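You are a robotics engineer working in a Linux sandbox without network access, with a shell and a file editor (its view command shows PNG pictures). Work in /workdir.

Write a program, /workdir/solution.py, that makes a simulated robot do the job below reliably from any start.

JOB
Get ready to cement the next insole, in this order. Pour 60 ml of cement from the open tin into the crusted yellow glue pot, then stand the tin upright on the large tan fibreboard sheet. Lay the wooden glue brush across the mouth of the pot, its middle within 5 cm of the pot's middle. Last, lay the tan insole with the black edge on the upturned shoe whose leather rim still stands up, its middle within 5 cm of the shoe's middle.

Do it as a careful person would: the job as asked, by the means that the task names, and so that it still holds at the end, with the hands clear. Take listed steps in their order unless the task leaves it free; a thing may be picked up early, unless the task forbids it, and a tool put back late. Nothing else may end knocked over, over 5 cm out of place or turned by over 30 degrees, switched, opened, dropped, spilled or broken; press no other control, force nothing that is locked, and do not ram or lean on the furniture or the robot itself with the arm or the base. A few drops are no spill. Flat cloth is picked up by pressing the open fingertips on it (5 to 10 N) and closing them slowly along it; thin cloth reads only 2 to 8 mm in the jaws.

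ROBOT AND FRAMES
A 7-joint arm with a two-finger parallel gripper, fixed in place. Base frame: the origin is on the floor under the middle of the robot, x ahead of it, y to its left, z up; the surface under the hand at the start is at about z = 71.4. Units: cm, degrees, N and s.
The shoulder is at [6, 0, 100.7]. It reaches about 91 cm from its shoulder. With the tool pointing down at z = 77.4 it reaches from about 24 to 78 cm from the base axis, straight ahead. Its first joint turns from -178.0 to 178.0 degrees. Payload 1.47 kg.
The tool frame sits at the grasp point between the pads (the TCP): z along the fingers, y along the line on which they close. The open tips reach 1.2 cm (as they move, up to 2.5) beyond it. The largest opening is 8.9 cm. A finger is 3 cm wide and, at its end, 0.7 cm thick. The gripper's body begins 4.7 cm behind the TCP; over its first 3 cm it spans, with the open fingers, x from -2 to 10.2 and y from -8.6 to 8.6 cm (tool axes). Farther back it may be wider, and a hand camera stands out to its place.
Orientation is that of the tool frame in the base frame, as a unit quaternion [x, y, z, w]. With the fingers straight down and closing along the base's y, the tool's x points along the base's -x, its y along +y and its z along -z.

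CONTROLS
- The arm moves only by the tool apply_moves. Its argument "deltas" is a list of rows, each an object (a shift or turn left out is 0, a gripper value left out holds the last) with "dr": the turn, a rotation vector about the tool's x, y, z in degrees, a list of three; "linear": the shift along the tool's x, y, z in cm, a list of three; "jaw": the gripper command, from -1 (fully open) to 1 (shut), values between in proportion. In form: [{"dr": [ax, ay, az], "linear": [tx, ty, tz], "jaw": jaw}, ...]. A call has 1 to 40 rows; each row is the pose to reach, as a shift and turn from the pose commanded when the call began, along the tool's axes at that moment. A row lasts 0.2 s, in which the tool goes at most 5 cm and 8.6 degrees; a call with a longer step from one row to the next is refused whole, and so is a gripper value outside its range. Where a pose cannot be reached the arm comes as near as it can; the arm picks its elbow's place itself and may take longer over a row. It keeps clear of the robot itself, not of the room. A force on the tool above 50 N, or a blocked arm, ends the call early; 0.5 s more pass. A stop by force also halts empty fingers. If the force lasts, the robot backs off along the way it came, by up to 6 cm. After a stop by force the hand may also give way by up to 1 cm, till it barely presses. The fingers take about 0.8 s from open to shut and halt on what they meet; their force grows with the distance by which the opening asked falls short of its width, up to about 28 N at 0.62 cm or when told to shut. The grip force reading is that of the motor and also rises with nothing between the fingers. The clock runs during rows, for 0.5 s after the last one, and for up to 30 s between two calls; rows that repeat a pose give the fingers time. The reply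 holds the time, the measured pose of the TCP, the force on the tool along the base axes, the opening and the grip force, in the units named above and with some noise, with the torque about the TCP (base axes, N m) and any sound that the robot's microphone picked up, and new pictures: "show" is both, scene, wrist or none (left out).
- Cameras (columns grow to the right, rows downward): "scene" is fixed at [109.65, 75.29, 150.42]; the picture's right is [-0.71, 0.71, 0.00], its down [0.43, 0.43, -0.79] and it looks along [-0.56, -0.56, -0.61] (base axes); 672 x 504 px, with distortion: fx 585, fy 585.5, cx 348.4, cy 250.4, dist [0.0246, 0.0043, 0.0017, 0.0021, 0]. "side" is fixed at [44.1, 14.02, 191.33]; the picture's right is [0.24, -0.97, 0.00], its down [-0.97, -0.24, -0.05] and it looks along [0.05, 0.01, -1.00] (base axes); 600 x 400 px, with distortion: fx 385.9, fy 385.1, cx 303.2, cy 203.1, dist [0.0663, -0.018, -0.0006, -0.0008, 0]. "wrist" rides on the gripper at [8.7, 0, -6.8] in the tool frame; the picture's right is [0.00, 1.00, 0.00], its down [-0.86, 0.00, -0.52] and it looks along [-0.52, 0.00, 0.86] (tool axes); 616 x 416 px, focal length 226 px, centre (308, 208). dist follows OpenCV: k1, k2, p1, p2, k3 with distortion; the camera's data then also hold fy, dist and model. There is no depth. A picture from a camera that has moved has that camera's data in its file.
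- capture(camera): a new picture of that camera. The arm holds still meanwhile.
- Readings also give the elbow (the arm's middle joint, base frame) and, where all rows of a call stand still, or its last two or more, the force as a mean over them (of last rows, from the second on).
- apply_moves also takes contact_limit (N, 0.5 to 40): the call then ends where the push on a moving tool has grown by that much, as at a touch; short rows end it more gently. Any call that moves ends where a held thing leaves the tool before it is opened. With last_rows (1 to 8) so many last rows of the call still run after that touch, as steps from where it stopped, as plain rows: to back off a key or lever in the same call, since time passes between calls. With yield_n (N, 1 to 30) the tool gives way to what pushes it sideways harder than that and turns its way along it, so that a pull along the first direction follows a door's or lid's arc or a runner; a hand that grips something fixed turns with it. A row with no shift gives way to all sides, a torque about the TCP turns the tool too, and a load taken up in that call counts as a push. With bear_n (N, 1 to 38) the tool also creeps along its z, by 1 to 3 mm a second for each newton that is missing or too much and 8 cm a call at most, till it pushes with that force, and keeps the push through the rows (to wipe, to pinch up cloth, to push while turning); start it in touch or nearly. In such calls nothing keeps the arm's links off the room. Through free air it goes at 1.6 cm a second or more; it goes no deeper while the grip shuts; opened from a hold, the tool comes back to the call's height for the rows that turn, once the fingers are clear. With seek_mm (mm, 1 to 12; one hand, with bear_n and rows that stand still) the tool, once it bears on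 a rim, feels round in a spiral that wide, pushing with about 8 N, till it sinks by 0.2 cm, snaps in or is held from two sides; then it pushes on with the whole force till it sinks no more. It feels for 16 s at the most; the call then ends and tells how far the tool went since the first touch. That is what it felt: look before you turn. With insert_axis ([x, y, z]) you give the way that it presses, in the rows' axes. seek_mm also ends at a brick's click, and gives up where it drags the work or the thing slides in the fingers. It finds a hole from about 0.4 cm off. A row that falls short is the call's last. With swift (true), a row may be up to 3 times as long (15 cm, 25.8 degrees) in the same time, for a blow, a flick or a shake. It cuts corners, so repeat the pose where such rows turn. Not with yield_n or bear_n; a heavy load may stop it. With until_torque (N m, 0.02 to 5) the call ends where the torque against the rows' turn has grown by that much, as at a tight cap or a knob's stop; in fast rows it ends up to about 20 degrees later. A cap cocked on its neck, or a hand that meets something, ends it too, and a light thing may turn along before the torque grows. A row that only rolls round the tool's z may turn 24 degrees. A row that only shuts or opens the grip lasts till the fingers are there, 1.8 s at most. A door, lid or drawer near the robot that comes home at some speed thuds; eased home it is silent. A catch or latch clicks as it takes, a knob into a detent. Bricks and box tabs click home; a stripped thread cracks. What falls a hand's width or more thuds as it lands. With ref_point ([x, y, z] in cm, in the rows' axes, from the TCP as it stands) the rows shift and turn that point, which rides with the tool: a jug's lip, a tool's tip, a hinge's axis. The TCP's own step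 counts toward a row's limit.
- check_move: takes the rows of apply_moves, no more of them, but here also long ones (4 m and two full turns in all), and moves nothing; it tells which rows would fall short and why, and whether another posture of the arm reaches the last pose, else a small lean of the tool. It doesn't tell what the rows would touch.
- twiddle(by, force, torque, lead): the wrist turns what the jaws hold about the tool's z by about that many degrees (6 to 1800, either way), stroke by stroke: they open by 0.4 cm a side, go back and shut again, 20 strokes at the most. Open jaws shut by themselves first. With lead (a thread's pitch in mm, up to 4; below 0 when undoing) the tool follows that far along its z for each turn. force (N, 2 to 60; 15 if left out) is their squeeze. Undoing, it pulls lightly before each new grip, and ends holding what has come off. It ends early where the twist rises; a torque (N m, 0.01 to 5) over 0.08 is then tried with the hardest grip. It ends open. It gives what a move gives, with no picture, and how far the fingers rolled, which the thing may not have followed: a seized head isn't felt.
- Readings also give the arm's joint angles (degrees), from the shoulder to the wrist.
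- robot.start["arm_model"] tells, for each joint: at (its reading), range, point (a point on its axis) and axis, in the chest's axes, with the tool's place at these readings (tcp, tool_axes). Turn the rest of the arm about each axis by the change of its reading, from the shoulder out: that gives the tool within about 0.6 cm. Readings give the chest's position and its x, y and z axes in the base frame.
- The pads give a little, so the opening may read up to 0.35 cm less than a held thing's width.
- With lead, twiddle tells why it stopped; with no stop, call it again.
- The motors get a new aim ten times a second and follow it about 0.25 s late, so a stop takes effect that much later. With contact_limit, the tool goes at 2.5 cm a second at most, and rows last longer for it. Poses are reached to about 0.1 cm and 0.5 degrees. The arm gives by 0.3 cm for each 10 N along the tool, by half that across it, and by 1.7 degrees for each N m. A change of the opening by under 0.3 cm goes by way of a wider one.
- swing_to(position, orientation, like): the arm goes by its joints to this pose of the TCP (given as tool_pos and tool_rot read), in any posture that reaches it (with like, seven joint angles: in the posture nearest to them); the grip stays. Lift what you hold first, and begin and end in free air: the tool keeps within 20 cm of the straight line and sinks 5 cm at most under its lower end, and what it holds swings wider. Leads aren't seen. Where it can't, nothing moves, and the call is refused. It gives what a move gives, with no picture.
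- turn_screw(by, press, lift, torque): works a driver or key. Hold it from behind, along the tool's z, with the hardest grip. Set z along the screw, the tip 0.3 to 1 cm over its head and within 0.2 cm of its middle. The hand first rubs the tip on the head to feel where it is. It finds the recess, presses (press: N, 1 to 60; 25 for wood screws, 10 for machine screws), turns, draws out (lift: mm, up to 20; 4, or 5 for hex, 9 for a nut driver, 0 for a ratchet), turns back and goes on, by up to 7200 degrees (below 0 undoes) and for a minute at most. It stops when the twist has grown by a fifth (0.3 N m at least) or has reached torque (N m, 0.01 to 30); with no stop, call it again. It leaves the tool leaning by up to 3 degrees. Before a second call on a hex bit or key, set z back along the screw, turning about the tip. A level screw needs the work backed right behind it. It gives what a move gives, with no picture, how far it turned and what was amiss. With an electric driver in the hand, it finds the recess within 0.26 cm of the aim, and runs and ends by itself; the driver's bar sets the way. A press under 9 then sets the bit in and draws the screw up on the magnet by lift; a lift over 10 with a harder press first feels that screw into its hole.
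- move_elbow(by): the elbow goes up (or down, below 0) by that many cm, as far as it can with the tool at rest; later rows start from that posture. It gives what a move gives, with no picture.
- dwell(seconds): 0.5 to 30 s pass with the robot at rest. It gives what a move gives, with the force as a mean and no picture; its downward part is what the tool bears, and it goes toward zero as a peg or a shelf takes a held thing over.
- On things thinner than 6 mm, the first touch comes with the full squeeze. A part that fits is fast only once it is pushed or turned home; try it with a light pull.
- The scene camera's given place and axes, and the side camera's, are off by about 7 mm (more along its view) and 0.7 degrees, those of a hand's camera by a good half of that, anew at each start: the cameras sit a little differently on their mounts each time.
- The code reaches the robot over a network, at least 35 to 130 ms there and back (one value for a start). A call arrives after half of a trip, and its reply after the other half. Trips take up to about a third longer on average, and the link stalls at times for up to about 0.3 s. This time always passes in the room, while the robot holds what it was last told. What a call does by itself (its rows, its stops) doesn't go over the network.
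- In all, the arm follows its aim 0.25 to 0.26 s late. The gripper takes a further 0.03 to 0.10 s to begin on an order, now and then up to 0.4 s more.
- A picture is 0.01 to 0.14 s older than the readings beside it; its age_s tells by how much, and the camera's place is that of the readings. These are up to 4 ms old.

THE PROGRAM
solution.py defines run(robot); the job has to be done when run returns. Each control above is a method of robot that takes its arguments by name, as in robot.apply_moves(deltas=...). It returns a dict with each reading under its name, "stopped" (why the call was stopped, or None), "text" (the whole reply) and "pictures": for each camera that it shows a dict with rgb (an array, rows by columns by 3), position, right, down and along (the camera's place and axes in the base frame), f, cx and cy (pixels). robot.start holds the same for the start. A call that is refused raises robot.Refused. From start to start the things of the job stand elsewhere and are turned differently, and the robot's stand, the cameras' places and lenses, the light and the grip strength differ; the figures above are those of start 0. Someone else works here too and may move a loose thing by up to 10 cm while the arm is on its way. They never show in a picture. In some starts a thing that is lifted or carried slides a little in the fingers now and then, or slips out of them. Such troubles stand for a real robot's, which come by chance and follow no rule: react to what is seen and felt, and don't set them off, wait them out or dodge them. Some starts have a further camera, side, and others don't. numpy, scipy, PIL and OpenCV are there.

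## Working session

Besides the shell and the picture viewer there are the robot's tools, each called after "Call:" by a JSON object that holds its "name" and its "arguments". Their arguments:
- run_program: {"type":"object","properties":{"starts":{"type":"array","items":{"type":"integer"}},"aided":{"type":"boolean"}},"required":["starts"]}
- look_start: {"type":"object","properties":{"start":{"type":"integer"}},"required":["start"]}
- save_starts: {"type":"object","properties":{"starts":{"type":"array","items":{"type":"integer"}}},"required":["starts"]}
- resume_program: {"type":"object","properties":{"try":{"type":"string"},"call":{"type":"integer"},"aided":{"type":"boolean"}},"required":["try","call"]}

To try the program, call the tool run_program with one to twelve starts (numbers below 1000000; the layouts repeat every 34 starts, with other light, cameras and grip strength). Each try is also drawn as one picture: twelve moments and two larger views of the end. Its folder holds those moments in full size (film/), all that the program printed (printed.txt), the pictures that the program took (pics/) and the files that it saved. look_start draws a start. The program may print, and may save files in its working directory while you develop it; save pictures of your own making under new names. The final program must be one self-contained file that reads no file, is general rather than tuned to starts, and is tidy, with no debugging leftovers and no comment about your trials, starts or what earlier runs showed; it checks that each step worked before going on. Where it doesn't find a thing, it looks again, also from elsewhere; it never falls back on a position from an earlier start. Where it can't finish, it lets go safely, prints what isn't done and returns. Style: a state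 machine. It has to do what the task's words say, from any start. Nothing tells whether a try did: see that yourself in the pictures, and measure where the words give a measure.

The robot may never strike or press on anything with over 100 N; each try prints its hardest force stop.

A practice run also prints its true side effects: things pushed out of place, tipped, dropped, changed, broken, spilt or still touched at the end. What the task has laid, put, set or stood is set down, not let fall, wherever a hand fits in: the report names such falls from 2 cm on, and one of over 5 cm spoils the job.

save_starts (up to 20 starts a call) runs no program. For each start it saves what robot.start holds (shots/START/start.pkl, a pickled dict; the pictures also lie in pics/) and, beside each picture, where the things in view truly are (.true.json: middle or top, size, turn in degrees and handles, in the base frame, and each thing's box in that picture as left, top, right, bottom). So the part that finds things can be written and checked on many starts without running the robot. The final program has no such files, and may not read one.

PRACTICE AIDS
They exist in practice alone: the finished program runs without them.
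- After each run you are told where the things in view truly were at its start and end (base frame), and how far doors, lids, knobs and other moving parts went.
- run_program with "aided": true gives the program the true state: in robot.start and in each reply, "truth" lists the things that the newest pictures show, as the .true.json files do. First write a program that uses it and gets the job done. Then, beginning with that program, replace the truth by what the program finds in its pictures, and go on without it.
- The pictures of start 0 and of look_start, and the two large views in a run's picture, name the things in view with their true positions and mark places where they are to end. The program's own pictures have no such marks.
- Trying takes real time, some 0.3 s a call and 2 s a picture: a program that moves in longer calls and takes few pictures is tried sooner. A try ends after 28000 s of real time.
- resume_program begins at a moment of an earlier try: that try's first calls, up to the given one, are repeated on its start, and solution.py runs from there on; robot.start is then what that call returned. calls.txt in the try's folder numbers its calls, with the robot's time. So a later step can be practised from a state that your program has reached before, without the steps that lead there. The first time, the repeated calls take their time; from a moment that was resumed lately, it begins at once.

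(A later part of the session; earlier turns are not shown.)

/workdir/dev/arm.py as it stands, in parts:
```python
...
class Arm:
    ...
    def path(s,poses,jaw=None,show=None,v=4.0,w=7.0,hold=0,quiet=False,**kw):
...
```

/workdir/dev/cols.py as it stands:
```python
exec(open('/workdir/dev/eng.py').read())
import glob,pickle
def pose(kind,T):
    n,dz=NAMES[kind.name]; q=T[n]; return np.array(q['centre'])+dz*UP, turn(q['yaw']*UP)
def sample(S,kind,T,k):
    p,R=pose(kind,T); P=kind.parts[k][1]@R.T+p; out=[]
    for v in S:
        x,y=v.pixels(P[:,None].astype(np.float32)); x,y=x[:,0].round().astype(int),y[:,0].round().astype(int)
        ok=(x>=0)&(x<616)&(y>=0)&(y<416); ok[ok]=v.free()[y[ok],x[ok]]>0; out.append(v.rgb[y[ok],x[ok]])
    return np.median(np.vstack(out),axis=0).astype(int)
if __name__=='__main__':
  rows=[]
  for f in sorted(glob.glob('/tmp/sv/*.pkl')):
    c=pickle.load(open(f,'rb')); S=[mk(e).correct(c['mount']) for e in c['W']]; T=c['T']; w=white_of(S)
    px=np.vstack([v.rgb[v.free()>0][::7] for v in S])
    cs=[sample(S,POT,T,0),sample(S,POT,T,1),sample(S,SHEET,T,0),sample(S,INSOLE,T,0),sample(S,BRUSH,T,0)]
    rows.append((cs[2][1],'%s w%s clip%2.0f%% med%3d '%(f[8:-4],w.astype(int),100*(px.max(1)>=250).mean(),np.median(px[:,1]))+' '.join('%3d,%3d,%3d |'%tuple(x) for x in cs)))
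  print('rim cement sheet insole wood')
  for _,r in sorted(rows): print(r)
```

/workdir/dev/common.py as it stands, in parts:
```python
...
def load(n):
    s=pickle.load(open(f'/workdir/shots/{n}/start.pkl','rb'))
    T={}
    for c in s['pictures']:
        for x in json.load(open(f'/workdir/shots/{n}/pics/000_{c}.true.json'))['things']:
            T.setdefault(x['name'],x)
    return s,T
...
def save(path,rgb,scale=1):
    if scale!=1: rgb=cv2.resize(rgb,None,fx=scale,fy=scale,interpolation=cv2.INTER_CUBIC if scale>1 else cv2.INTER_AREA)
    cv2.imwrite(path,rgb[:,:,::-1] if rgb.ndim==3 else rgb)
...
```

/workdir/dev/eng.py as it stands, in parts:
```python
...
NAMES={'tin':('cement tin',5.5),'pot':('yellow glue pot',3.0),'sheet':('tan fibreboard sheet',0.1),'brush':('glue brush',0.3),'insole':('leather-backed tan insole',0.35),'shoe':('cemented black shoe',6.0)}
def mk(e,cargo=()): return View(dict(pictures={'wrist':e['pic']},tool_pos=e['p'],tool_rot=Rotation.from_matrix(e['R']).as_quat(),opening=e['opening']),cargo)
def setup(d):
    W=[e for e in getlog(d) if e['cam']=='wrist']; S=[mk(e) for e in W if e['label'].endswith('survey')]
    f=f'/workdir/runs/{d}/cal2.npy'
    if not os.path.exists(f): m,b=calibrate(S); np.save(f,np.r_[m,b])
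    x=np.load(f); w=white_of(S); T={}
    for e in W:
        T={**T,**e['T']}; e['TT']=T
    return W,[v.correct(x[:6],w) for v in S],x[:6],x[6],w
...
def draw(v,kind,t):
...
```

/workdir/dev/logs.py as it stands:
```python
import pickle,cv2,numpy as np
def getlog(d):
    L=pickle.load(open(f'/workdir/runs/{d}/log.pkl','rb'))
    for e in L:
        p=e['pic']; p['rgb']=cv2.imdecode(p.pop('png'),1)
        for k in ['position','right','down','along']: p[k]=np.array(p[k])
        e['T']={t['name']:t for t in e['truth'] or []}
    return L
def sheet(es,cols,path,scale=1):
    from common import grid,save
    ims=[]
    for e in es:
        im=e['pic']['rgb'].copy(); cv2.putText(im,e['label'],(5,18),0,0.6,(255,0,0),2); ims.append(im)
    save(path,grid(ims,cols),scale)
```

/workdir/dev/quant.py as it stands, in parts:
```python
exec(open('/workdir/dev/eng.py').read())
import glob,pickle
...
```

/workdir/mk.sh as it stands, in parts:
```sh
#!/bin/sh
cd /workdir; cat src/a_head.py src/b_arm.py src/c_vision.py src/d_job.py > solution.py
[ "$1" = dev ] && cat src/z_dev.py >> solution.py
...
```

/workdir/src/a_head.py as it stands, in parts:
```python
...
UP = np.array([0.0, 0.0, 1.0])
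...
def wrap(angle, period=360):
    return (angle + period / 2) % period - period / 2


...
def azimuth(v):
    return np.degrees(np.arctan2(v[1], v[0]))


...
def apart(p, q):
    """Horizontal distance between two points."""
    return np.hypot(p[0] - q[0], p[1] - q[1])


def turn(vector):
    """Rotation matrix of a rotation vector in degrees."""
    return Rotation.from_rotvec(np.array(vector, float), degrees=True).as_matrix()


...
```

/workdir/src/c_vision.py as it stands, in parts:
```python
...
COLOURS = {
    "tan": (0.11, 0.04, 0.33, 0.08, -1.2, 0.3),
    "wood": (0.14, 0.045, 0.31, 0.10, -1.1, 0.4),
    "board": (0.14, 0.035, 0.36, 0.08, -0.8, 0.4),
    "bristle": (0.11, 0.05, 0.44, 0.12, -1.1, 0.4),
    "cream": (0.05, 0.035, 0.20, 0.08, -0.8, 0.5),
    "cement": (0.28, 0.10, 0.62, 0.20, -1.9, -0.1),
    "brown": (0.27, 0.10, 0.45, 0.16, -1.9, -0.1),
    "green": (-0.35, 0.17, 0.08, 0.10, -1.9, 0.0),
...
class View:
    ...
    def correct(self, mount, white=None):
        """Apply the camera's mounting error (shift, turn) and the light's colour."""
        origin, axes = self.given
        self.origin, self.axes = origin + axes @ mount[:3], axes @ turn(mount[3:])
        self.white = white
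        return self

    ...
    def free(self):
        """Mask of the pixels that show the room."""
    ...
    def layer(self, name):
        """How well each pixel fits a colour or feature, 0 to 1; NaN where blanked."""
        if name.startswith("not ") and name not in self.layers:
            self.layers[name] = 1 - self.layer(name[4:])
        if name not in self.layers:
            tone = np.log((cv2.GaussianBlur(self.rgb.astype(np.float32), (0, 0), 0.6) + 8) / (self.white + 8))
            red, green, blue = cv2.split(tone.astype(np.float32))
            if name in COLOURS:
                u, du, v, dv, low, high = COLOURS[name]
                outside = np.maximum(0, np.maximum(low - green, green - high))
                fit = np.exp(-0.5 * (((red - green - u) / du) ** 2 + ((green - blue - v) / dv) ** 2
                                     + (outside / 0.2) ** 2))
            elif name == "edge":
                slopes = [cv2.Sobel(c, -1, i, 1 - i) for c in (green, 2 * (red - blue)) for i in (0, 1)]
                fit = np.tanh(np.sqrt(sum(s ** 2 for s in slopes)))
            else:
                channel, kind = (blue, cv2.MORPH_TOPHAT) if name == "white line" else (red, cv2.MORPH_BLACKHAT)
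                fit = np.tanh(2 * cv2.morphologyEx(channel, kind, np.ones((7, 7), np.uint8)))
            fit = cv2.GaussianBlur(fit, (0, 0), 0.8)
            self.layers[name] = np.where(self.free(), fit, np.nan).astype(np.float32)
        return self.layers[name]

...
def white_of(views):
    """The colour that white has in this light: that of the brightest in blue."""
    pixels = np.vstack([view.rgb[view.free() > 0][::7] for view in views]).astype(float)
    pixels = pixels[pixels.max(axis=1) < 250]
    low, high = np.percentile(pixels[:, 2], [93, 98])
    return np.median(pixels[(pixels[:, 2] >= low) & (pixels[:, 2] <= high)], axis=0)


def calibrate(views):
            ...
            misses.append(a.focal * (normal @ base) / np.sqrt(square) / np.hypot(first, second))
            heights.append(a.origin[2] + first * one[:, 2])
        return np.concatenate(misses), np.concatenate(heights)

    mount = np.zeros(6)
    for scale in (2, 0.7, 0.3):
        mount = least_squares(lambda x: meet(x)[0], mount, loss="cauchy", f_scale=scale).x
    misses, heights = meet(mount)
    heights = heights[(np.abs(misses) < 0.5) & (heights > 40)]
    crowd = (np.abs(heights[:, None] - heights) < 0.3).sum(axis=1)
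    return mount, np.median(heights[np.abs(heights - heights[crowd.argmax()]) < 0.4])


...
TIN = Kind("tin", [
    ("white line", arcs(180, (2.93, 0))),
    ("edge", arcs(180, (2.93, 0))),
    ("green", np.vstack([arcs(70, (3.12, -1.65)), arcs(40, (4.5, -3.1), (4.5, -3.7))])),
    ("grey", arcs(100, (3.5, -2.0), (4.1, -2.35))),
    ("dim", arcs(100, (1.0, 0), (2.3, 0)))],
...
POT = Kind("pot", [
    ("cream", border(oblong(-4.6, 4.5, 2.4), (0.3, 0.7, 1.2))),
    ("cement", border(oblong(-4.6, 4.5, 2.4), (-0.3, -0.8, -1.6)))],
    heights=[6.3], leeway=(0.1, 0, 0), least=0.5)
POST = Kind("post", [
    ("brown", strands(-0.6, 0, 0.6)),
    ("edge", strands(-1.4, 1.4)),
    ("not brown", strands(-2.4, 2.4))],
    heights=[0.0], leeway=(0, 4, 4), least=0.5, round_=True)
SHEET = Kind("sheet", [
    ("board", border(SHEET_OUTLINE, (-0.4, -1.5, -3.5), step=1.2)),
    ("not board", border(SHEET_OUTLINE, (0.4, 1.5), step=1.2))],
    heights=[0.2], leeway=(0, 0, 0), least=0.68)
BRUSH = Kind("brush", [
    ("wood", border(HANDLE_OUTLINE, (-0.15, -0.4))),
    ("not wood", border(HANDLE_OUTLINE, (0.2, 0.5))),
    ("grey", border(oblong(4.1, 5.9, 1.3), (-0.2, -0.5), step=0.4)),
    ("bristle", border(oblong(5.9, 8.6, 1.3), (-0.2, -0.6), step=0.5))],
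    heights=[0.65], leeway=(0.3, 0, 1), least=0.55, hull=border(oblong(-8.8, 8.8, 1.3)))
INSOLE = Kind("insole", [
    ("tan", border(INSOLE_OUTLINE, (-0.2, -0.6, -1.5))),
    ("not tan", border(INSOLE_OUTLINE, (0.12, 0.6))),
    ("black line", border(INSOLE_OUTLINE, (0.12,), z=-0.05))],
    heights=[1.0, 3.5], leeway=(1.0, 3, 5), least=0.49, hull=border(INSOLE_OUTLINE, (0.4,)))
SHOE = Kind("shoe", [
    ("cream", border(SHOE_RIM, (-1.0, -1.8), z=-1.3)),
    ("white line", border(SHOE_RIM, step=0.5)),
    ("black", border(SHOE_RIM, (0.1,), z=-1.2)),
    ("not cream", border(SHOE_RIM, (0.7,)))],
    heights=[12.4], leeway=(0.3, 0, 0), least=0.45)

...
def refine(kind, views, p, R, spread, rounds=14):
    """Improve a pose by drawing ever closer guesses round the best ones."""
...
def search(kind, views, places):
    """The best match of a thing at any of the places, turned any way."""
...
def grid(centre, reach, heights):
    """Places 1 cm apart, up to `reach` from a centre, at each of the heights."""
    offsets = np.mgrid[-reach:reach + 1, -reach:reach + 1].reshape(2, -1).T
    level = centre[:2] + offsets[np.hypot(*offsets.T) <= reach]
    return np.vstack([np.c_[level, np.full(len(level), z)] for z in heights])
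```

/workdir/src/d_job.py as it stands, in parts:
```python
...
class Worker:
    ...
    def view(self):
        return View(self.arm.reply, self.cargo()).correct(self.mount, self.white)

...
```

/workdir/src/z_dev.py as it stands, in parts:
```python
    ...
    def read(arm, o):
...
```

```bash
cd /workdir; cp src/c_vision.py /tmp/c_old.py; python3 - <<'E'
s=open('src/c_vision.py').read()
s=s.replace('''                u, du, v, dv, low, high = COLOURS[name]
''','''                u, du, v, dv, low, high = COLOURS[name]
                # A colour comes out paler where its red or green is more than the camera can show.
                top = np.log((255 + 8) / (self.white + 8)).tolist()
                u, v = np.minimum(top[0] - green, u), np.clip(top[1] - blue, 0.7 * v, v)
''')
s=s.replace('''    """The colour that white has in this light: that of the brightest in blue."""
    pixels = np.vstack([view.rgb[view.free() > 0][::7] for view in views]).astype(float)
    pixels = pixels[pixels.max(axis=1) < 250]
    low, high = np.percentile(pixels[:, 2], [93, 98])
    return np.median(pixels[(pixels[:, 2] >= low) & (pixels[:, 2] <= high)], axis=0)
''','''    """The colour that white has in this light: that of the brightest in blue, with
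    its tint taken from pixels that are not overexposed."""
    pixels = np.vstack([view.rgb[view.free() > 0][::7] for view in views]).astype(float)
    sound = pixels[pixels.max(axis=1) < 250]
    low, high = np.percentile(sound[:, 2], [93, 98])
    tint = np.median(sound[(sound[:, 2] >= low) & (sound[:, 2] <= high)], axis=0)
    return tint / tint[2] * np.percentile(pixels[:, 2], 95.5)
''')
open('src/c_vision.py','w').write(s)
E
cat > dev/allviews.py <<'E'
# usage: allviews.py vision_file target_sheet_green(0=as is) runs...
__name__='x'
exec(open('/workdir/dev/cols.py').read())
exec(open(sys.argv[1]).read())
cv2.setNumThreads(1)
from collections import defaultdict
target=float(sys.argv[2]); res=defaultdict(list)
def truth(kind,T):
    n,dz=NAMES[kind.name]; q=T[n]; return np.array(q['centre'])+dz*UP, turn(q['yaw']*UP)
for d in [os.path.basename(d) for r in sys.argv[3:] for d in sorted(glob.glob('/workdir/runs/%s*'%r))]:
    W,S,m,b,w=setup(d); S=S[:7]; T0=[e for e in W if e['label'].endswith('survey')][6]['TT']
    if target:
        g=target/sample(S,SHEET,T0,0)[1]
        for e in W: e['pic']['rgb']=np.clip(e['pic']['rgb']*g+0.5,0,255).astype(np.uint8)
        S=[mk(e) for e in W if e['label'].endswith('survey')][:7]; w=white_of(S); S=[v.correct(m,w) for v in S]
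    def look(name,kind,views,T,hs=None,reach=13):
        p,R=truth(kind,T); pl=grid(p+[.3,.4,0],reach,hs or [b+h for h in kind.heights]); t=search(kind,views,pl)
        far=pl[apart(pl.T,p)>(8 if reach>6 else 5)]; f=search(kind,views,far)
        ye=0 if kind.round else wrap(t.yaw-azimuth(R[:,0]),180 if kind is POT else 360)
        res[name+' '+kind.name].append((t.fit,f.fit if apart(f.p,p)>3 else 0,apart(t.p,p),abs(ye),kind.least))
    for kind in (TIN,POT,SHEET,BRUSH,INSOLE,SHOE): look('survey',kind,S,T0)
    for e in W:
        l=e['label']; v=mk(e,e['cargo']).correct(m,w); T=e['TT']; K={'tin':TIN,'brush':BRUSH,'insole':INSOLE}
        if 'find' in l or 'check_lies' in l or 'recover' in l: continue
        if l.startswith('take_') and 'approach' in l: look('far',K[l.split('/')[0][5:]],[v],T)
        elif l.startswith('take_') and not len(e['cargo']): look('near',K[l.split('/')[0][5:]],[v],T)
        elif 'approach' in l: look(l.split('/')[0],{'pour':POT,'stand_tin':SHEET,'lay_brush':POT,'lay_insole':SHOE}[l.split('/')[0]],[v],T)
        elif l=='stand_tin': look('end',TIN,[v],T)
        elif l=='lay_brush/travel' and not len(e['cargo']): look('end',BRUSH,[v],T,[b+7.3],6)
        elif l=='lay_insole/travel': look('end',INSOLE,[v],T,[b+12.9],6)
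        if len(e['cargo']) and e['opening']>0.3:
            kind=TIN if e['opening']<1.3 else BRUSH if e['opening']<3 else INSOLE; H=e['cargo'][0]
            A=np.linalg.lstsq(np.c_[kind.hull,np.ones(len(kind.hull))],H,rcond=None)[0]; x,y=A[0],A[1]; Rh=np.c_[x,y,np.cross(x,y)]; ph=A[3]
            spread=np.array([0.1,0.1,0.6,0,0,0] if kind.round else [0.7,0.15,0.4,2,3,2])
            t=refine(kind,[mk(e).correct(m,w)],e['p']+e['R']@ph,e['R']@Rh,spread,rounds=18)
            n,dz=NAMES[kind.name]; res['hold '+kind.name].append((t.fit,0,np.linalg.norm(t.p-np.array(T[n]['centre'])-dz*t.R[:,2]),0,0.33))
for k,a in sorted(res.items()):
    a=np.array(a); print('%-18s n%3d fit %.2f min %.2f (least %.2f) false max %.2f  err %.2f max %.1f yaw %.0f %s'%(k,len(a),a[:,0].mean(),a[:,0].min(),a[0,4],a[:,1].max(),a[:,2].mean(),a[:,2].max(),a[:,3].max(),'<<<' if a[:,0].min()<a[0,4]+0.03 else ''))
E
export OMP_NUM_THREADS=1; R="024_start138 024_start139 024_start140 024_start143 024_start170 024_start179 021_start127 021_start128 021_start130 021_start132"
time (python3 dev/allviews.py /tmp/c_old.py 240 $R > /tmp/o1.txt 2>&1 & python3 dev/allviews.py src/c_vision.py 240 $R > /tmp/o2.txt 2>&1; wait); cat /tmp/o1.txt; echo; cat /tmp/o2.txt
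```

```text
end brush          n 10 fit 0.47 min 0.41 (least 0.55) false max 0.50  err 3.70 max 6.4 yaw 164 <<<
end insole         n 10 fit 0.72 min 0.65 (least 0.49) false max 0.53  err 0.27 max 0.6 yaw 1 
end tin            n 10 fit 0.58 min 0.52 (least 0.41) false max 0.38  err 0.13 max 0.2 yaw 0 
far brush          n 10 fit 0.58 min 0.49 (least 0.55) false max 0.61  err 5.99 max 10.1 yaw 122 <<<
far insole         n 10 fit 0.62 min 0.49 (least 0.49) false max 0.53  err 0.15 max 0.4 yaw 0 <<<
far tin            n 10 fit 0.64 min 0.57 (least 0.41) false max 0.38  err 0.08 max 0.2 yaw 0 
hold brush         n 30 fit 0.59 min 0.46 (least 0.33) false max 0.00  err 1.17 max 2.1 yaw 0 
hold insole        n 30 fit 0.42 min 0.36 (least 0.33) false max 0.00  err 0.24 max 0.7 yaw 0 <<<
hold tin           n 90 fit 0.45 min 0.39 (least 0.33) false max 0.00  err 0.22 max 0.4 yaw 0 
lay_brush pot      n 10 fit 0.46 min 0.35 (least 0.50) false max 0.37  err 0.22 max 0.3 yaw 6 <<<
lay_insole shoe    n 10 fit 0.52 min 0.46 (least 0.45) false max 0.37  err 0.30 max 0.7 yaw 1 <<<
near brush         n 10 fit 0.63 min 0.53 (least 0.55) false max 0.59  err 3.23 max 9.7 yaw 122 <<<
near insole        n 10 fit 0.63 min 0.58 (least 0.49) false max 0.51  err 0.14 max 0.3 yaw 0 
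near tin           n 10 fit 0.63 min 0.58 (least 0.41) false max 0.37  err 0.07 max 0.1 yaw 0 
pour pot           n 10 fit 0.42 min 0.31 (least 0.50) false max 0.28  err 0.42 max 1.7 yaw 21 <<<
stand_tin sheet    n 10 fit 0.39 min 0.31 (least 0.68) false max 0.46  err 9.29 max 13.9 yaw 151 <<<
survey brush       n 10 fit 0.53 min 0.46 (least 0.55) false max 0.53  err 7.62 max 12.9 yaw 124 <<<
survey insole      n 10 fit 0.55 min 0.48 (least 0.49) false max 0.47  err 0.39 max 0.6 yaw 2 <<<
survey pot         n 10 fit 0.37 min 0.28 (least 0.50) false max 0.29  err 0.41 max 0.9 yaw 4 <<<
survey sheet       n 10 fit 0.37 min 0.26 (least 0.68) false max 0.40  err 3.95 max 14.1 yaw 169 <<<
survey shoe        n 10 fit 0.46 min 0.39 (least 0.45) false max 0.38  err 0.15 max 0.3 yaw 1 <<<
survey tin         n 10 fit 0.55 min 0.52 (least 0.41) false max 0.31  err 0.08 max 0.2 yaw 0 

end brush          n 10 fit 0.83 min 0.80 (least 0.55) false max 0.58  err 0.10 max 0.2 yaw 1 
end insole         n 10 fit 0.74 min 0.67 (least 0.49) false max 0.00  err 0.24 max 0.3 yaw 1 
end tin            n 10 fit 0.59 min 0.55 (least 0.41) false max 0.43  err 0.10 max 0.2 yaw 0 
far brush          n 10 fit 0.88 min 0.87 (least 0.55) false max 0.68  err 0.08 max 0.1 yaw 0 
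far insole         n 10 fit 0.67 min 0.63 (least 0.49) false max 0.55  err 0.09 max 0.2 yaw 0 
far tin            n 10 fit 0.65 min 0.62 (least 0.41) false max 0.38  err 0.08 max 0.1 yaw 0 
hold brush         n 30 fit 0.65 min 0.53 (least 0.33) false max 0.00  err 0.67 max 1.3 yaw 0 
hold insole        n 30 fit 0.44 min 0.40 (least 0.33) false max 0.00  err 0.24 max 0.7 yaw 0 
hold tin           n 90 fit 0.46 min 0.39 (least 0.33) false max 0.00  err 0.22 max 0.4 yaw 0 
lay_brush pot      n 10 fit 0.73 min 0.67 (least 0.50) false max 0.52  err 0.13 max 0.3 yaw 5 
lay_insole shoe    n 10 fit 0.60 min 0.57 (least 0.45) false max 0.40  err 0.31 max 0.7 yaw 0 
near brush         n 10 fit 0.77 min 0.65 (least 0.55) false max 0.65  err 0.14 max 0.3 yaw 1 
near insole        n 10 fit 0.67 min 0.64 (least 0.49) false max 0.52  err 0.07 max 0.1 yaw 0 
near tin           n 10 fit 0.64 min 0.62 (least 0.41) false max 0.38  err 0.07 max 0.1 yaw 0 
pour pot           n 10 fit 0.70 min 0.64 (least 0.50) false max 0.69  err 3.09 max 10.0 yaw 43 
stand_tin sheet    n 10 fit 0.83 min 0.72 (least 0.68) false max 0.78  err 0.16 max 0.3 yaw 1 
survey brush       n 10 fit 0.79 min 0.73 (least 0.55) false max 0.61  err 0.13 max 0.2 yaw 0 
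survey insole      n 10 fit 0.60 min 0.57 (least 0.49) false max 0.49  err 0.37 max 0.5 yaw 1 
survey pot         n 10 fit 0.62 min 0.58 (least 0.50) false max 0.65  err 4.61 max 12.6 yaw 63 
survey sheet       n 10 fit 0.79 min 0.76 (least 0.68) false max 0.74  err 0.22 max 0.4 yaw 1 
survey shoe        n 10 fit 0.52 min 0.47 (least 0.45) false max 0.41  err 0.16 max 0.3 yaw 1 <<<
survey tin         n 10 fit 0.56 min 0.54 (least 0.41) false max 0.32  err 0.09 max 0.2 yaw 0 
real	5m1.638s
user	9m47.691s
sys	0m6.933s
```

```bash
cd /workdir; cat > dev/fp.py <<'E'
__name__='x'
exec(open('/workdir/dev/cols.py').read())
ims=[]
for d in ['024_start138','024_start139','024_start170']:
    W,S,m,b,w=setup(d); T0=[e for e in W if e['label'].endswith('survey')][6]['TT']
    g=240/sample(S,SHEET,T0,0)[1]
    for e in W: e['pic']['rgb']=np.clip(e['pic']['rgb']*g+0.5,0,255).astype(np.uint8)
    S=[mk(e) for e in W if e['label'].endswith('survey')][:7]; w=white_of(S)
    e=[e for e in W if e['label'].startswith('pour/approach')][0]; v=mk(e,e['cargo']).correct(m,w)
    p,R=pose(POT,T0); pl=grid(p,13,[b+6.3]); f=search(POT,[v],pl[apart(pl.T,p)>8]); print(f.fit,w)
    ims.append(draw(v,POT,f)); ims.append((np.nan_to_num(np.dstack([v.layer('cement'),v.layer('cream'),v.layer('grey')]))*255).astype(np.uint8))
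save('/workdir/out/fp.png',tile(ims,2))
E
python3 dev/fp.py
```

```text
0.6878405 [257.35023041 253.82488479 255.        ]
0.5325092 [267.20095694 262.32057416 255.        ]
0.5709922 [267.02830189 261.01415094 255.        ]
```

View /workdir/out/fp.png

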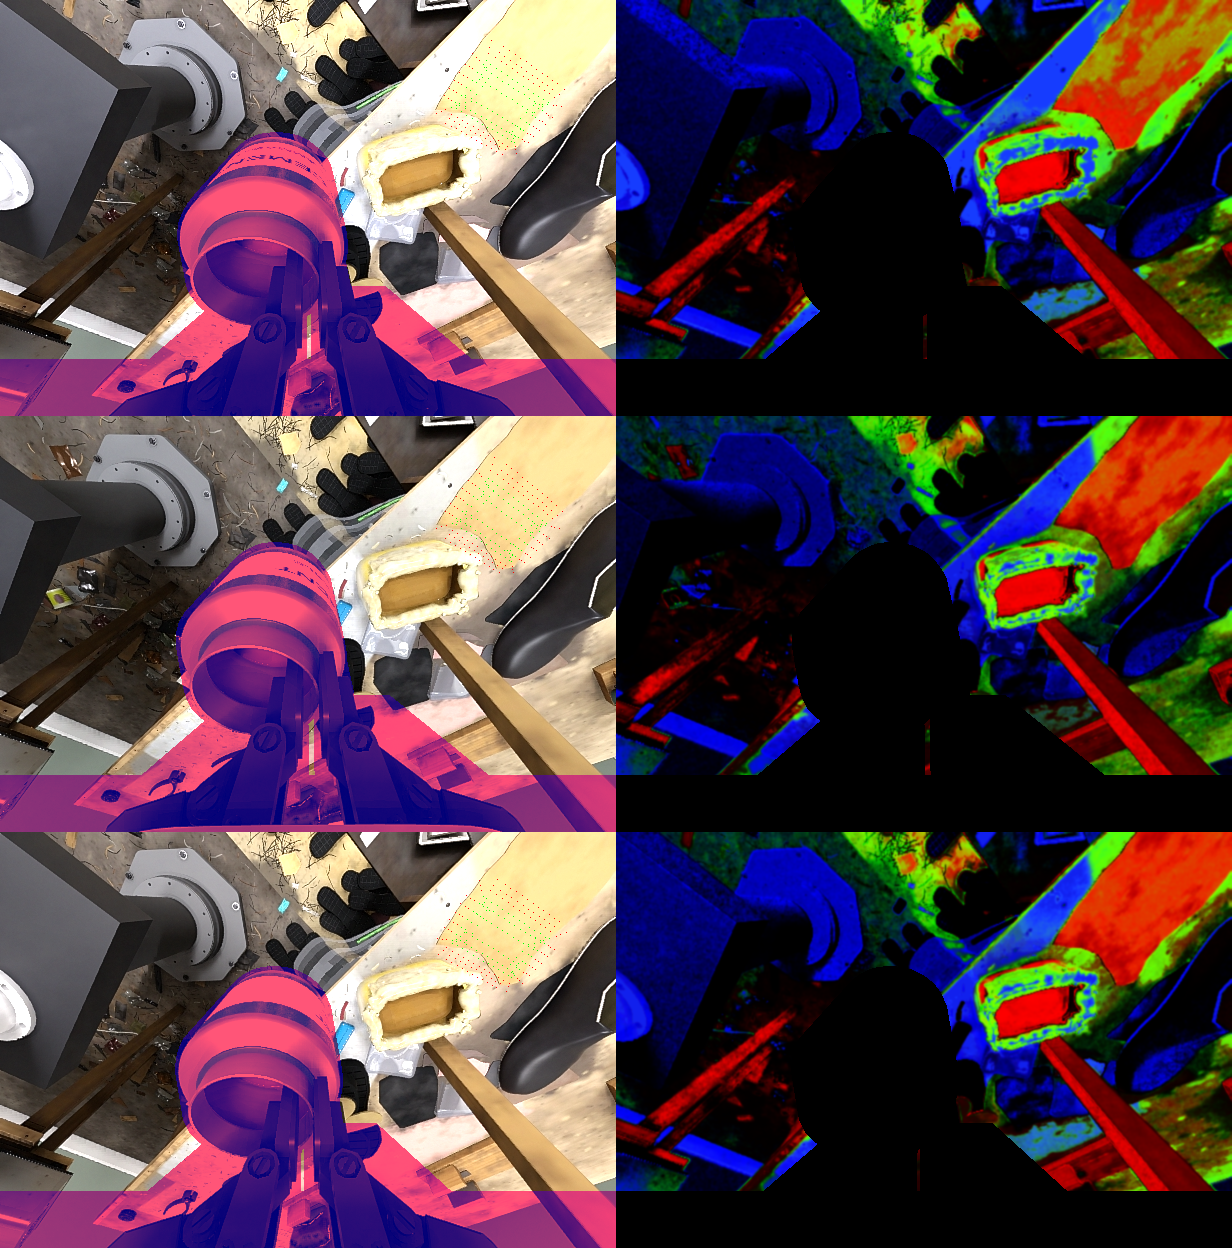

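```bash
cd /workdir; sed -i 's/"cement": (0.28, 0.10, 0.62, 0.20, -1.9, -0.1)/"cement": (0.28, 0.10, 0.62, 0.20, -1.9, -0.5)/; s/"brown": (0.27, 0.10, 0.45, 0.16, -1.9, -0.1)/"brown": (0.27, 0.10, 0.45, 0.16, -1.9, -0.4)/' src/c_vision.py
export OMP_NUM_THREADS=1; R="024_start138 024_start139 024_start140 024_start143 024_start170 024_start179 021_start127 021_start128 021_start130 021_start132"
time (python3 dev/allviews.py src/c_vision.py 248 $R > /tmp/o1.txt 2>&1 & python3 dev/allviews.py src/c_vision.py 0 $R 024_start141 024_start146 023_start247 > /tmp/o2.txt 2>&1; wait); cat /tmp/o1.txt; echo; cat /tmp/o2.txt
```

```text
end brush          n 10 fit 0.82 min 0.77 (least 0.55) false max 0.60  err 0.10 max 0.2 yaw 1 
end insole         n 10 fit 0.74 min 0.66 (least 0.49) false max 0.00  err 0.24 max 0.5 yaw 1 
end tin            n 10 fit 0.59 min 0.55 (least 0.41) false max 0.42  err 0.12 max 0.2 yaw 0 
far brush          n 10 fit 0.88 min 0.86 (least 0.55) false max 0.68  err 0.10 max 0.2 yaw 0 
far insole         n 10 fit 0.67 min 0.65 (least 0.49) false max 0.55  err 0.09 max 0.2 yaw 0 
far tin            n 10 fit 0.65 min 0.62 (least 0.41) false max 0.38  err 0.08 max 0.2 yaw 0 
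hold brush         n 30 fit 0.65 min 0.53 (least 0.33) false max 0.00  err 0.70 max 1.3 yaw 0 
hold insole        n 30 fit 0.44 min 0.40 (least 0.33) false max 0.00  err 0.24 max 0.7 yaw 0 
hold tin           n 90 fit 0.45 min 0.39 (least 0.33) false max 0.00  err 0.22 max 0.5 yaw 0 
lay_brush pot      n 10 fit 0.69 min 0.63 (least 0.50) false max 0.40  err 0.13 max 0.2 yaw 5 
lay_insole shoe    n 10 fit 0.59 min 0.55 (least 0.45) false max 0.40  err 0.30 max 0.7 yaw 0 
near brush         n 10 fit 0.77 min 0.66 (least 0.55) false max 0.66  err 0.08 max 0.2 yaw 1 
near insole        n 10 fit 0.68 min 0.65 (least 0.49) false max 0.51  err 0.11 max 0.4 yaw 0 
near tin           n 10 fit 0.64 min 0.61 (least 0.41) false max 0.40  err 0.07 max 0.1 yaw 0 
pour pot           n 10 fit 0.66 min 0.59 (least 0.50) false max 0.29  err 0.15 max 0.3 yaw 4 
stand_tin sheet    n 10 fit 0.83 min 0.70 (least 0.68) false max 0.77  err 0.17 max 0.4 yaw 1 <<<
survey brush       n 10 fit 0.79 min 0.72 (least 0.55) false max 0.61  err 0.13 max 0.2 yaw 0 
survey insole      n 10 fit 0.60 min 0.56 (least 0.49) false max 0.48  err 0.38 max 0.6 yaw 2 
survey pot         n 10 fit 0.56 min 0.52 (least 0.50) false max 0.33  err 0.17 max 0.2 yaw 4 <<<
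survey sheet       n 10 fit 0.79 min 0.76 (least 0.68) false max 0.74  err 0.22 max 0.4 yaw 1 
survey shoe        n 10 fit 0.51 min 0.46 (least 0.45) false max 0.41  err 0.16 max 0.3 yaw 2 <<<
survey tin         n 10 fit 0.56 min 0.54 (least 0.41) false max 0.32  err 0.09 max 0.2 yaw 0 

Traceback (most recent call last):
  File "/workdir/dev/allviews.py", line 11, in <module>
    W,S,m,b,w=setup(d); S=S[:7]; T0=[e for e in W if e['label'].endswith('survey')][6]['TT']
              ~~~~~^^^
  File "<string>", line 12, in setup
  File "<string>", line 145, in calibrate
numpy._core._exceptions._ArrayMemoryError: Unable to allocate 9.09 GiB for an array with shape (34923, 34923) and data type float64
real	6m54.256s
user	11m25.769s
sys	0m5.533s
```

```bash
cd /workdir; python3 - <<'E'
s=open('src/c_vision.py').read()
s=s.replace('''    heights = heights[(np.abs(misses) < 0.5) & (heights > 40)]
    crowd = (np.abs(heights[:, None] - heights) < 0.3).sum(axis=1)
''','''    heights = np.sort(heights[(np.abs(misses) < 0.5) & (heights > 40)])
    crowd = np.searchsorted(heights, heights + 0.3) - np.searchsorted(heights, heights - 0.3)
''')
s=s.replace("heights=[6.3], leeway=(0.1, 0, 0), least=0.5)","heights=[6.3], leeway=(0.1, 0, 0), least=0.45)")
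s=s.replace("leeway=(0.3, 0, 0), least=0.45)","leeway=(0.3, 0, 0), least=0.43)")
open('src/c_vision.py','w').write(s)
s=open('dev/eng.py').read()
s=s.replace("S=[mk(e) for e in W if e['label'].endswith('survey')]","S=[mk(e) for e in W if e['label'].endswith('survey')][:7]")
open('dev/eng.py','w').write(s)
s=open('dev/allviews.py').read()
s=s.replace("    for e in W:\n        l=e","    t=search(POST,S,grid(truth(POT,T0)[0],24,[b])); res['survey post'].append((t.fit,0,abs(apart(t.p,truth(POT,T0)[0])-9),0,POST.least))\n    for e in W:\n        l=e")
open('dev/allviews.py','w').write(s)
E
export OMP_NUM_THREADS=1; R="024_start138 024_start139 024_start140 024_start170 024_start179 021_start127 021_start132"
time (python3 dev/allviews.py src/c_vision.py 122 $R > /tmp/o1.txt 2>&1 & python3 dev/allviews.py src/c_vision.py 0 $R 024_start141 024_start146 023_start247 > /tmp/o2.txt 2>&1; wait); cat /tmp/o1.txt; echo; cat /tmp/o2.txt
```

```text
end brush          n  7 fit 0.83 min 0.80 (least 0.55) false max 0.55  err 0.07 max 0.1 yaw 1 
end insole         n  7 fit 0.74 min 0.68 (least 0.49) false max 0.00  err 0.27 max 0.4 yaw 1 
end tin            n  7 fit 0.60 min 0.57 (least 0.41) false max 0.38  err 0.12 max 0.2 yaw 0 
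far brush          n  7 fit 0.87 min 0.86 (least 0.55) false max 0.57  err 0.07 max 0.1 yaw 0 
far insole         n  7 fit 0.67 min 0.64 (least 0.49) false max 0.55  err 0.10 max 0.2 yaw 0 
far tin            n  7 fit 0.65 min 0.62 (least 0.41) false max 0.35  err 0.08 max 0.2 yaw 0 
hold brush         n 21 fit 0.64 min 0.55 (least 0.33) false max 0.00  err 0.73 max 1.2 yaw 0 
hold insole        n 21 fit 0.44 min 0.42 (least 0.33) false max 0.00  err 0.24 max 0.7 yaw 0 
hold tin           n 63 fit 0.46 min 0.38 (least 0.33) false max 0.00  err 0.21 max 0.4 yaw 0 
lay_brush pot      n  7 fit 0.79 min 0.78 (least 0.45) false max 0.42  err 0.11 max 0.2 yaw 2 
lay_insole shoe    n  7 fit 0.61 min 0.58 (least 0.43) false max 0.41  err 0.35 max 0.8 yaw 0 
near brush         n  7 fit 0.75 min 0.71 (least 0.55) false max 0.52  err 0.11 max 0.2 yaw 1 
near insole        n  7 fit 0.67 min 0.65 (least 0.49) false max 0.51  err 0.06 max 0.1 yaw 0 
near tin           n  7 fit 0.65 min 0.63 (least 0.41) false max 0.36  err 0.07 max 0.1 yaw 0 
pour pot           n  7 fit 0.77 min 0.75 (least 0.45) false max 0.30  err 0.15 max 0.2 yaw 4 
stand_tin sheet    n  7 fit 0.89 min 0.81 (least 0.68) false max 0.00  err 0.21 max 0.3 yaw 1 
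survey brush       n  7 fit 0.75 min 0.72 (least 0.55) false max 0.54  err 0.13 max 0.2 yaw 0 
survey insole      n  7 fit 0.60 min 0.56 (least 0.49) false max 0.48  err 0.40 max 0.6 yaw 1 
survey post        n  7 fit 0.70 min 0.62 (least 0.50) false max 0.00  err 0.12 max 0.3 yaw 0 
survey pot         n  7 fit 0.72 min 0.70 (least 0.45) false max 0.27  err 0.16 max 0.2 yaw 2 
survey sheet       n  7 fit 0.84 min 0.78 (least 0.68) false max 0.00  err 0.20 max 0.3 yaw 1 
survey shoe        n  7 fit 0.54 min 0.49 (least 0.43) false max 0.41  err 0.17 max 0.3 yaw 1 
survey tin         n  7 fit 0.55 min 0.53 (least 0.41) false max 0.29  err 0.10 max 0.2 yaw 0 

end brush          n  7 fit 0.84 min 0.82 (least 0.55) false max 0.55  err 0.07 max 0.1 yaw 1 
end insole         n  7 fit 0.74 min 0.68 (least 0.49) false max 0.00  err 0.35 max 0.5 yaw 1 
end tin            n  8 fit 0.60 min 0.57 (least 0.41) false max 0.38  err 0.11 max 0.1 yaw 0 
far brush          n  7 fit 0.88 min 0.86 (least 0.55) false max 0.57  err 0.08 max 0.1 yaw 0 
far insole         n  7 fit 0.68 min 0.65 (least 0.49) false max 0.55  err 0.14 max 0.3 yaw 1 
far tin            n  8 fit 0.66 min 0.63 (least 0.41) false max 0.35  err 0.10 max 0.2 yaw 0 
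hold brush         n 21 fit 0.62 min 0.53 (least 0.33) false max 0.00  err 0.64 max 1.2 yaw 0 
hold insole        n 21 fit 0.44 min 0.42 (least 0.33) false max 0.00  err 0.25 max 0.7 yaw 0 
hold tin           n 73 fit 0.46 min 0.38 (least 0.33) false max 0.00  err 0.21 max 0.4 yaw 0 
lay_brush pot      n  7 fit 0.79 min 0.75 (least 0.45) false max 0.36  err 0.11 max 0.2 yaw 2 
lay_insole shoe    n  7 fit 0.61 min 0.58 (least 0.43) false max 0.41  err 0.35 max 0.8 yaw 0 
near brush         n  7 fit 0.74 min 0.70 (least 0.55) false max 0.52  err 0.12 max 0.2 yaw 1 
near insole        n  7 fit 0.68 min 0.65 (least 0.49) false max 0.52  err 0.12 max 0.3 yaw 0 
near tin           n  8 fit 0.66 min 0.63 (least 0.41) false max 0.36  err 0.07 max 0.1 yaw 0 
pour pot           n  8 fit 0.76 min 0.72 (least 0.45) false max 0.29  err 0.15 max 0.2 yaw 4 
stand_tin sheet    n  8 fit 0.89 min 0.82 (least 0.68) false max 0.00  err 0.23 max 0.3 yaw 1 
survey brush       n 10 fit 0.75 min 0.63 (least 0.55) false max 0.58  err 0.12 max 0.2 yaw 0 
survey insole      n 10 fit 0.59 min 0.48 (least 0.49) false max 0.49  err 0.39 max 0.5 yaw 2 <<<
survey post        n 10 fit 0.69 min 0.60 (least 0.50) false max 0.00  err 0.15 max 0.4 yaw 0 
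survey pot         n 10 fit 0.69 min 0.62 (least 0.45) false max 0.28  err 0.19 max 0.4 yaw 3 
survey sheet       n 10 fit 0.82 min 0.62 (least 0.68) false max 0.66  err 0.19 max 0.3 yaw 2 <<<
survey shoe        n 10 fit 0.53 min 0.49 (least 0.43) false max 0.41  err 0.15 max 0.3 yaw 1 
survey tin         n 10 fit 0.57 min 0.54 (least 0.41) false max 0.30  err 0.10 max 0.2 yaw 0 
real	4m21.697s
user	7m33.668s
sys	0m3.805s
```

```bash
cd /workdir; cat > dev/gamma.py <<'E'
__name__='x'
exec(open('/workdir/dev/cols.py').read())
rows=[]
for f in sorted(glob.glob('/tmp/sv/*.pkl')):
    c=pickle.load(open(f,'rb')); S=[mk(e).correct(c['mount']) for e in c['W']]; T=c['T']; w=white_of(S)
    px=np.vstack([cv2.GaussianBlur(v.rgb,(0,0),1)[v.free()>0][::7] for v in S]); px=px[px.max(1)<250]; t=np.log((px+8.)/(w+8))
    uv=lambda x:(lambda t:[t[0]-t[1],t[1]-t[2]])(np.log((x+8.)/(w+8)))
    cs=[uv(sample(S,SHEET,T,0)),uv(sample(S,INSOLE,T,0)),uv(sample(S,POT,T,0)),uv(sample(S,POT,T,1))]
    v=t[:,1]-t[:,2]; br=t[:,1]>-0.5
    rows.append([int(f[8:-4]),*np.ravel(cs),*np.percentile(v[br],[80,90,95]),*np.percentile(v,[90,95]),np.percentile(t[:,1],90)-np.percentile(t[:,1],10),np.percentile(t[:,1],90)-np.percentile(t[:,1],50)])
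a=np.array(rows); np.set_printoptions(precision=2,suppress=True,linewidth=200)
a=a[np.argsort(a[:,2])]
print(a[[0,1,2,3,4,5,20,-4,-3,-2,-1]]); print(a.mean(0)); print(np.round(a.std(0)/a.mean(0),3).tolist()); print(np.corrcoef(a.T)[[2,4]])
E
OMP_NUM_THREADS=1 python3 dev/gamma.py
```

```text
[[146.     0.08   0.28   0.07   0.26   0.01   0.13   0.19   0.6    0.19   0.26   0.3    0.27   0.36   1.39   0.37]
 [213.     0.13   0.3    0.1    0.28   0.04   0.16   0.2    0.57   0.2    0.28   0.32   0.29   0.35   1.51   0.38]
 [141.     0.09   0.3    0.08   0.27   0.     0.13   0.2    0.57   0.19   0.27   0.33   0.28   0.36   1.5    0.42]
 [205.     0.14   0.31   0.11   0.28   0.05   0.18   0.23   0.58   0.19   0.27   0.31   0.28   0.35   1.55   0.39]
 [130.     0.12   0.32   0.09   0.29   0.04   0.19   0.28   0.64   0.2    0.27   0.32   0.3    0.38   1.55   0.45]
 [216.     0.13   0.32   0.1    0.28   0.04   0.18   0.23   0.61   0.21   0.28   0.32   0.29   0.36   1.61   0.49]
 [134.     0.14   0.33   0.11   0.29   0.06   0.18   0.27   0.66   0.22   0.29   0.34   0.31   0.38   1.61   0.4 ]
 [116.     0.14   0.36   0.11   0.31   0.05   0.2    0.25   0.67   0.23   0.3    0.34   0.33   0.41   1.55   0.4 ]
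 [128.     0.15   0.37   0.12   0.32   0.05   0.2    0.27   0.66   0.25   0.32   0.36   0.32   0.39   1.66   0.46]
 [142.     0.15   0.37   0.11   0.34   0.05   0.22   0.29   0.7    0.24   0.32   0.36   0.33   0.41   1.68   0.49]
 [140.     0.15   0.37   0.11   0.34   0.05   0.21   0.28   0.71   0.24   0.33   0.37   0.35   0.43   1.67   0.46]]
[157.12   0.14   0.34   0.1    0.3    0.05   0.19   0.25   0.63   0.22   0.29   0.34   0.31   0.38   1.59   0.43]
[0.287, 0.108, 0.054, 0.085, 0.052, 0.223, 0.088, 0.091, 0.054, 0.06, 0.055, 0.046, 0.056, 0.045, 0.034, 0.077]
[[-0.04  0.76  1.    0.75  0.94  0.64  0.85  0.73  0.71  0.81  0.81  0.83  0.87  0.82  0.74  0.4 ]
 [ 0.    0.73  0.94  0.65  1.    0.56  0.76  0.68  0.73  0.79  0.85  0.87  0.89  0.82  0.69  0.36]]
```

```bash
cd /workdir; cat > dev/tint.py <<'E'
__name__='x'
exec(open('/workdir/dev/cols.py').read())
def uv(x): t=np.log(np.asarray(x,float)+8); return np.stack([t[...,0]-t[...,1],t[...,1]-t[...,2]],-1)
def q(px,a,b):
    s=px[px.max(1)<250]; lo,hi=np.percentile(s[:,2],[a,b]); return uv(np.median(s[(s[:,2]>=lo)&(s[:,2]<=hi)],0))
def shift(px,r,lo):
    m=q(px,93,98); s=px[(px.max(1)<250)&(px[:,2]>lo*np.percentile(px[:,2],95.5))]; c=uv(s)
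    for _ in range(10): m=c[np.hypot(*((c-m)*[1.3,1]).T)<r].mean(0)
    return m
M={'93-98':lambda p:q(p,93,98),'96-99':lambda p:q(p,96,99),'98-99.8':lambda p:q(p,98,99.8),'ms.03/.6':lambda p:shift(p,.03,.6),'ms.04/.75':lambda p:shift(p,.04,.75),'ms.025/.75':lambda p:shift(p,.025,.75)}
rows=[];names=[]
for f in sorted(glob.glob('/tmp/sv/*.pkl')):
    c=pickle.load(open(f,'rb')); S=[mk(e).correct(c['mount']) for e in c['W']]; T=c['T']
    px=np.vstack([cv2.GaussianBlur(v.rgb,(0,0),1)[v.free()>0][::7] for v in S]).astype(float); ins=uv(sample(S,INSOLE,T,0)); g=230/sample(S,SHEET,T,0)[1]
    rows.append([[ins-m(p) for m in M.values()] for p in (px,np.minimum(px*g,255))]); names.append(f[8:-4])
a=np.array(rows); np.set_printoptions(precision=3,suppress=True,linewidth=200)
for k,n in enumerate(M): print('%-11s'%n,'normal',a[:,0,k].mean(0),a[:,0,k].std(0),'bright',a[:,1,k].mean(0),a[:,1,k].std(0),'141',a[names.index('141'),0,k],'146',a[names.index('146'),0,k])
E
OMP_NUM_THREADS=1 python3 dev/tint.py
```

```text
93-98       normal [0.104 0.299] [0.008 0.017] bright [0.092 0.288] [0.013 0.017] 141 [0.089 0.264] 146 [0.074 0.259]
96-99       normal [0.109 0.307] [0.007 0.017] bright [0.102 0.299] [0.007 0.016] 141 [0.093 0.272] 146 [0.087 0.272]
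98-99.8     normal [0.109 0.309] [0.007 0.019] bright [0.106 0.308] [0.007 0.017] 141 [0.093 0.272] 146 [0.092 0.276]
ms.03/.6    normal [0.107 0.31 ] [0.007 0.016] bright [0.101 0.304] [0.009 0.019] 141 [0.096 0.284] 146 [0.083 0.278]
ms.04/.75   normal [0.107 0.308] [0.007 0.016] bright [0.103 0.304] [0.007 0.019] 141 [0.095 0.281] 146 [0.084 0.274]
ms.025/.75  normal [0.109 0.313] [0.007 0.017] bright [0.103 0.305] [0.008 0.02 ] 141 [0.098 0.286] 146 [0.086 0.277]
```

```bash
cd /workdir; python3 - <<'E'
s=open('src/c_vision.py').read()
s=s.replace('''    pixels = np.vstack([view.rgb[view.free() > 0][::7] for view in views]).astype(float)
    sound = pixels[pixels.max(axis=1) < 250]
    low, high = np.percentile(sound[:, 2], [93, 98])
''','''    pixels = np.vstack([cv2.blur(view.rgb, (3, 3))[view.free() > 0][::7] for view in views]).astype(float)
    sound = pixels[pixels.max(axis=1) < 250]
    low, high = np.percentile(sound[:, 2], [98, 99.8])
''')
s=s.replace('"tan": (0.11, 0.04, 0.33,','"tan": (0.11, 0.04, 0.32,').replace('"board": (0.14, 0.035, 0.36,','"board": (0.14, 0.035, 0.35,')
s=s.replace("least=0.68)","least=0.62)").replace("least=0.49, hull","least=0.46, hull")
open('src/c_vision.py','w').write(s)
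E
export OMP_NUM_THREADS=1; R="024_start138 024_start139 024_start140 024_start170 024_start179 021_start127 021_start132"
time (python3 dev/allviews.py src/c_vision.py 240 $R 021_start130 > /tmp/o1.txt 2>&1 & python3 dev/allviews.py src/c_vision.py 0 $R 024_start141 024_start146 023_start247 > /tmp/o2.txt 2>&1; wait); cat /tmp/o1.txt; echo; cat /tmp/o2.txt
```

```text
end brush          n  8 fit 0.85 min 0.84 (least 0.55) false max 0.62  err 0.10 max 0.2 yaw 0 
end insole         n  8 fit 0.72 min 0.64 (least 0.46) false max 0.50  err 0.27 max 0.4 yaw 1 
end tin            n  8 fit 0.59 min 0.55 (least 0.41) false max 0.40  err 0.11 max 0.2 yaw 0 
far brush          n  8 fit 0.86 min 0.81 (least 0.55) false max 0.67  err 0.12 max 0.2 yaw 0 
far insole         n  8 fit 0.69 min 0.66 (least 0.46) false max 0.55  err 0.12 max 0.2 yaw 0 
far tin            n  8 fit 0.65 min 0.62 (least 0.41) false max 0.37  err 0.08 max 0.2 yaw 0 
hold brush         n 24 fit 0.58 min 0.47 (least 0.33) false max 0.00  err 0.55 max 1.2 yaw 0 
hold insole        n 24 fit 0.42 min 0.39 (least 0.33) false max 0.00  err 0.29 max 0.7 yaw 0 
hold tin           n 72 fit 0.45 min 0.36 (least 0.33) false max 0.00  err 0.23 max 0.5 yaw 0 
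lay_brush pot      n  8 fit 0.74 min 0.65 (least 0.45) false max 0.41  err 0.13 max 0.2 yaw 2 
lay_insole shoe    n  8 fit 0.58 min 0.56 (least 0.43) false max 0.40  err 0.36 max 0.8 yaw 0 
near brush         n  8 fit 0.66 min 0.56 (least 0.55) false max 0.65  err 4.74 max 9.8 yaw 115 <<<
near insole        n  8 fit 0.67 min 0.63 (least 0.46) false max 0.52  err 0.10 max 0.2 yaw 0 
near tin           n  8 fit 0.64 min 0.61 (least 0.41) false max 0.39  err 0.07 max 0.1 yaw 0 
pour pot           n  8 fit 0.70 min 0.63 (least 0.45) false max 0.31  err 0.14 max 0.2 yaw 4 
stand_tin sheet    n  8 fit 0.78 min 0.64 (least 0.62) false max 0.76  err 0.42 max 2.2 yaw 22 <<<
survey brush       n  8 fit 0.80 min 0.75 (least 0.55) false max 0.61  err 0.15 max 0.2 yaw 0 
survey insole      n  8 fit 0.61 min 0.57 (least 0.46) false max 0.49  err 0.39 max 0.6 yaw 1 
survey post        n  8 fit 0.64 min 0.56 (least 0.50) false max 0.00  err 0.21 max 0.7 yaw 0 
survey pot         n  8 fit 0.60 min 0.56 (least 0.45) false max 0.30  err 0.20 max 0.2 yaw 3 
survey sheet       n  8 fit 0.75 min 0.69 (least 0.62) false max 0.71  err 0.27 max 0.4 yaw 1 
survey shoe        n  8 fit 0.51 min 0.46 (least 0.43) false max 0.41  err 0.15 max 0.3 yaw 1 
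survey tin         n  8 fit 0.55 min 0.53 (least 0.41) false max 0.31  err 0.09 max 0.2 yaw 0 

end brush          n  7 fit 0.86 min 0.85 (least 0.55) false max 0.57  err 0.08 max 0.1 yaw 1 
end insole         n  7 fit 0.72 min 0.64 (least 0.46) false max 0.49  err 0.27 max 0.4 yaw 1 
end tin            n  8 fit 0.59 min 0.56 (least 0.41) false max 0.37  err 0.11 max 0.1 yaw 0 
far brush          n  7 fit 0.86 min 0.80 (least 0.55) false max 0.56  err 0.06 max 0.1 yaw 0 
far insole         n  7 fit 0.69 min 0.65 (least 0.46) false max 0.56  err 0.13 max 0.3 yaw 0 
far tin            n  8 fit 0.65 min 0.62 (least 0.41) false max 0.34  err 0.09 max 0.2 yaw 0 
hold brush         n 21 fit 0.57 min 0.46 (least 0.33) false max 0.00  err 0.52 max 1.1 yaw 0 
hold insole        n 21 fit 0.42 min 0.39 (least 0.33) false max 0.00  err 0.28 max 0.7 yaw 0 
hold tin           n 73 fit 0.45 min 0.36 (least 0.33) false max 0.00  err 0.21 max 0.4 yaw 0 <<<
lay_brush pot      n  7 fit 0.80 min 0.74 (least 0.45) false max 0.39  err 0.11 max 0.2 yaw 2 
lay_insole shoe    n  7 fit 0.58 min 0.54 (least 0.43) false max 0.41  err 0.33 max 0.7 yaw 0 
near brush         n  7 fit 0.68 min 0.60 (least 0.55) false max 0.52  err 0.10 max 0.2 yaw 1 
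near insole        n  7 fit 0.67 min 0.63 (least 0.46) false max 0.51  err 0.08 max 0.2 yaw 0 
near tin           n  8 fit 0.65 min 0.62 (least 0.41) false max 0.36  err 0.08 max 0.1 yaw 0 
pour pot           n  8 fit 0.76 min 0.71 (least 0.45) false max 0.30  err 0.14 max 0.2 yaw 2 
stand_tin sheet    n  8 fit 0.85 min 0.70 (least 0.62) false max 0.61  err 0.23 max 0.3 yaw 2 
survey brush       n 10 fit 0.75 min 0.64 (least 0.55) false max 0.58  err 0.12 max 0.2 yaw 1 
survey insole      n 10 fit 0.60 min 0.54 (least 0.46) false max 0.49  err 0.40 max 0.5 yaw 1 
survey post        n 10 fit 0.68 min 0.60 (least 0.50) false max 0.00  err 0.17 max 0.4 yaw 0 
survey pot         n 10 fit 0.69 min 0.65 (least 0.45) false max 0.28  err 0.20 max 0.4 yaw 3 
survey sheet       n 10 fit 0.80 min 0.72 (least 0.62) false max 0.69  err 0.18 max 0.3 yaw 1 
survey shoe        n 10 fit 0.53 min 0.47 (least 0.43) false max 0.40  err 0.17 max 0.3 yaw 1 
survey tin         n 10 fit 0.56 min 0.52 (least 0.41) false max 0.30  err 0.10 max 0.2 yaw 0 
real	4m55.585s
user	8m59.457s
sys	0m4.168s
```

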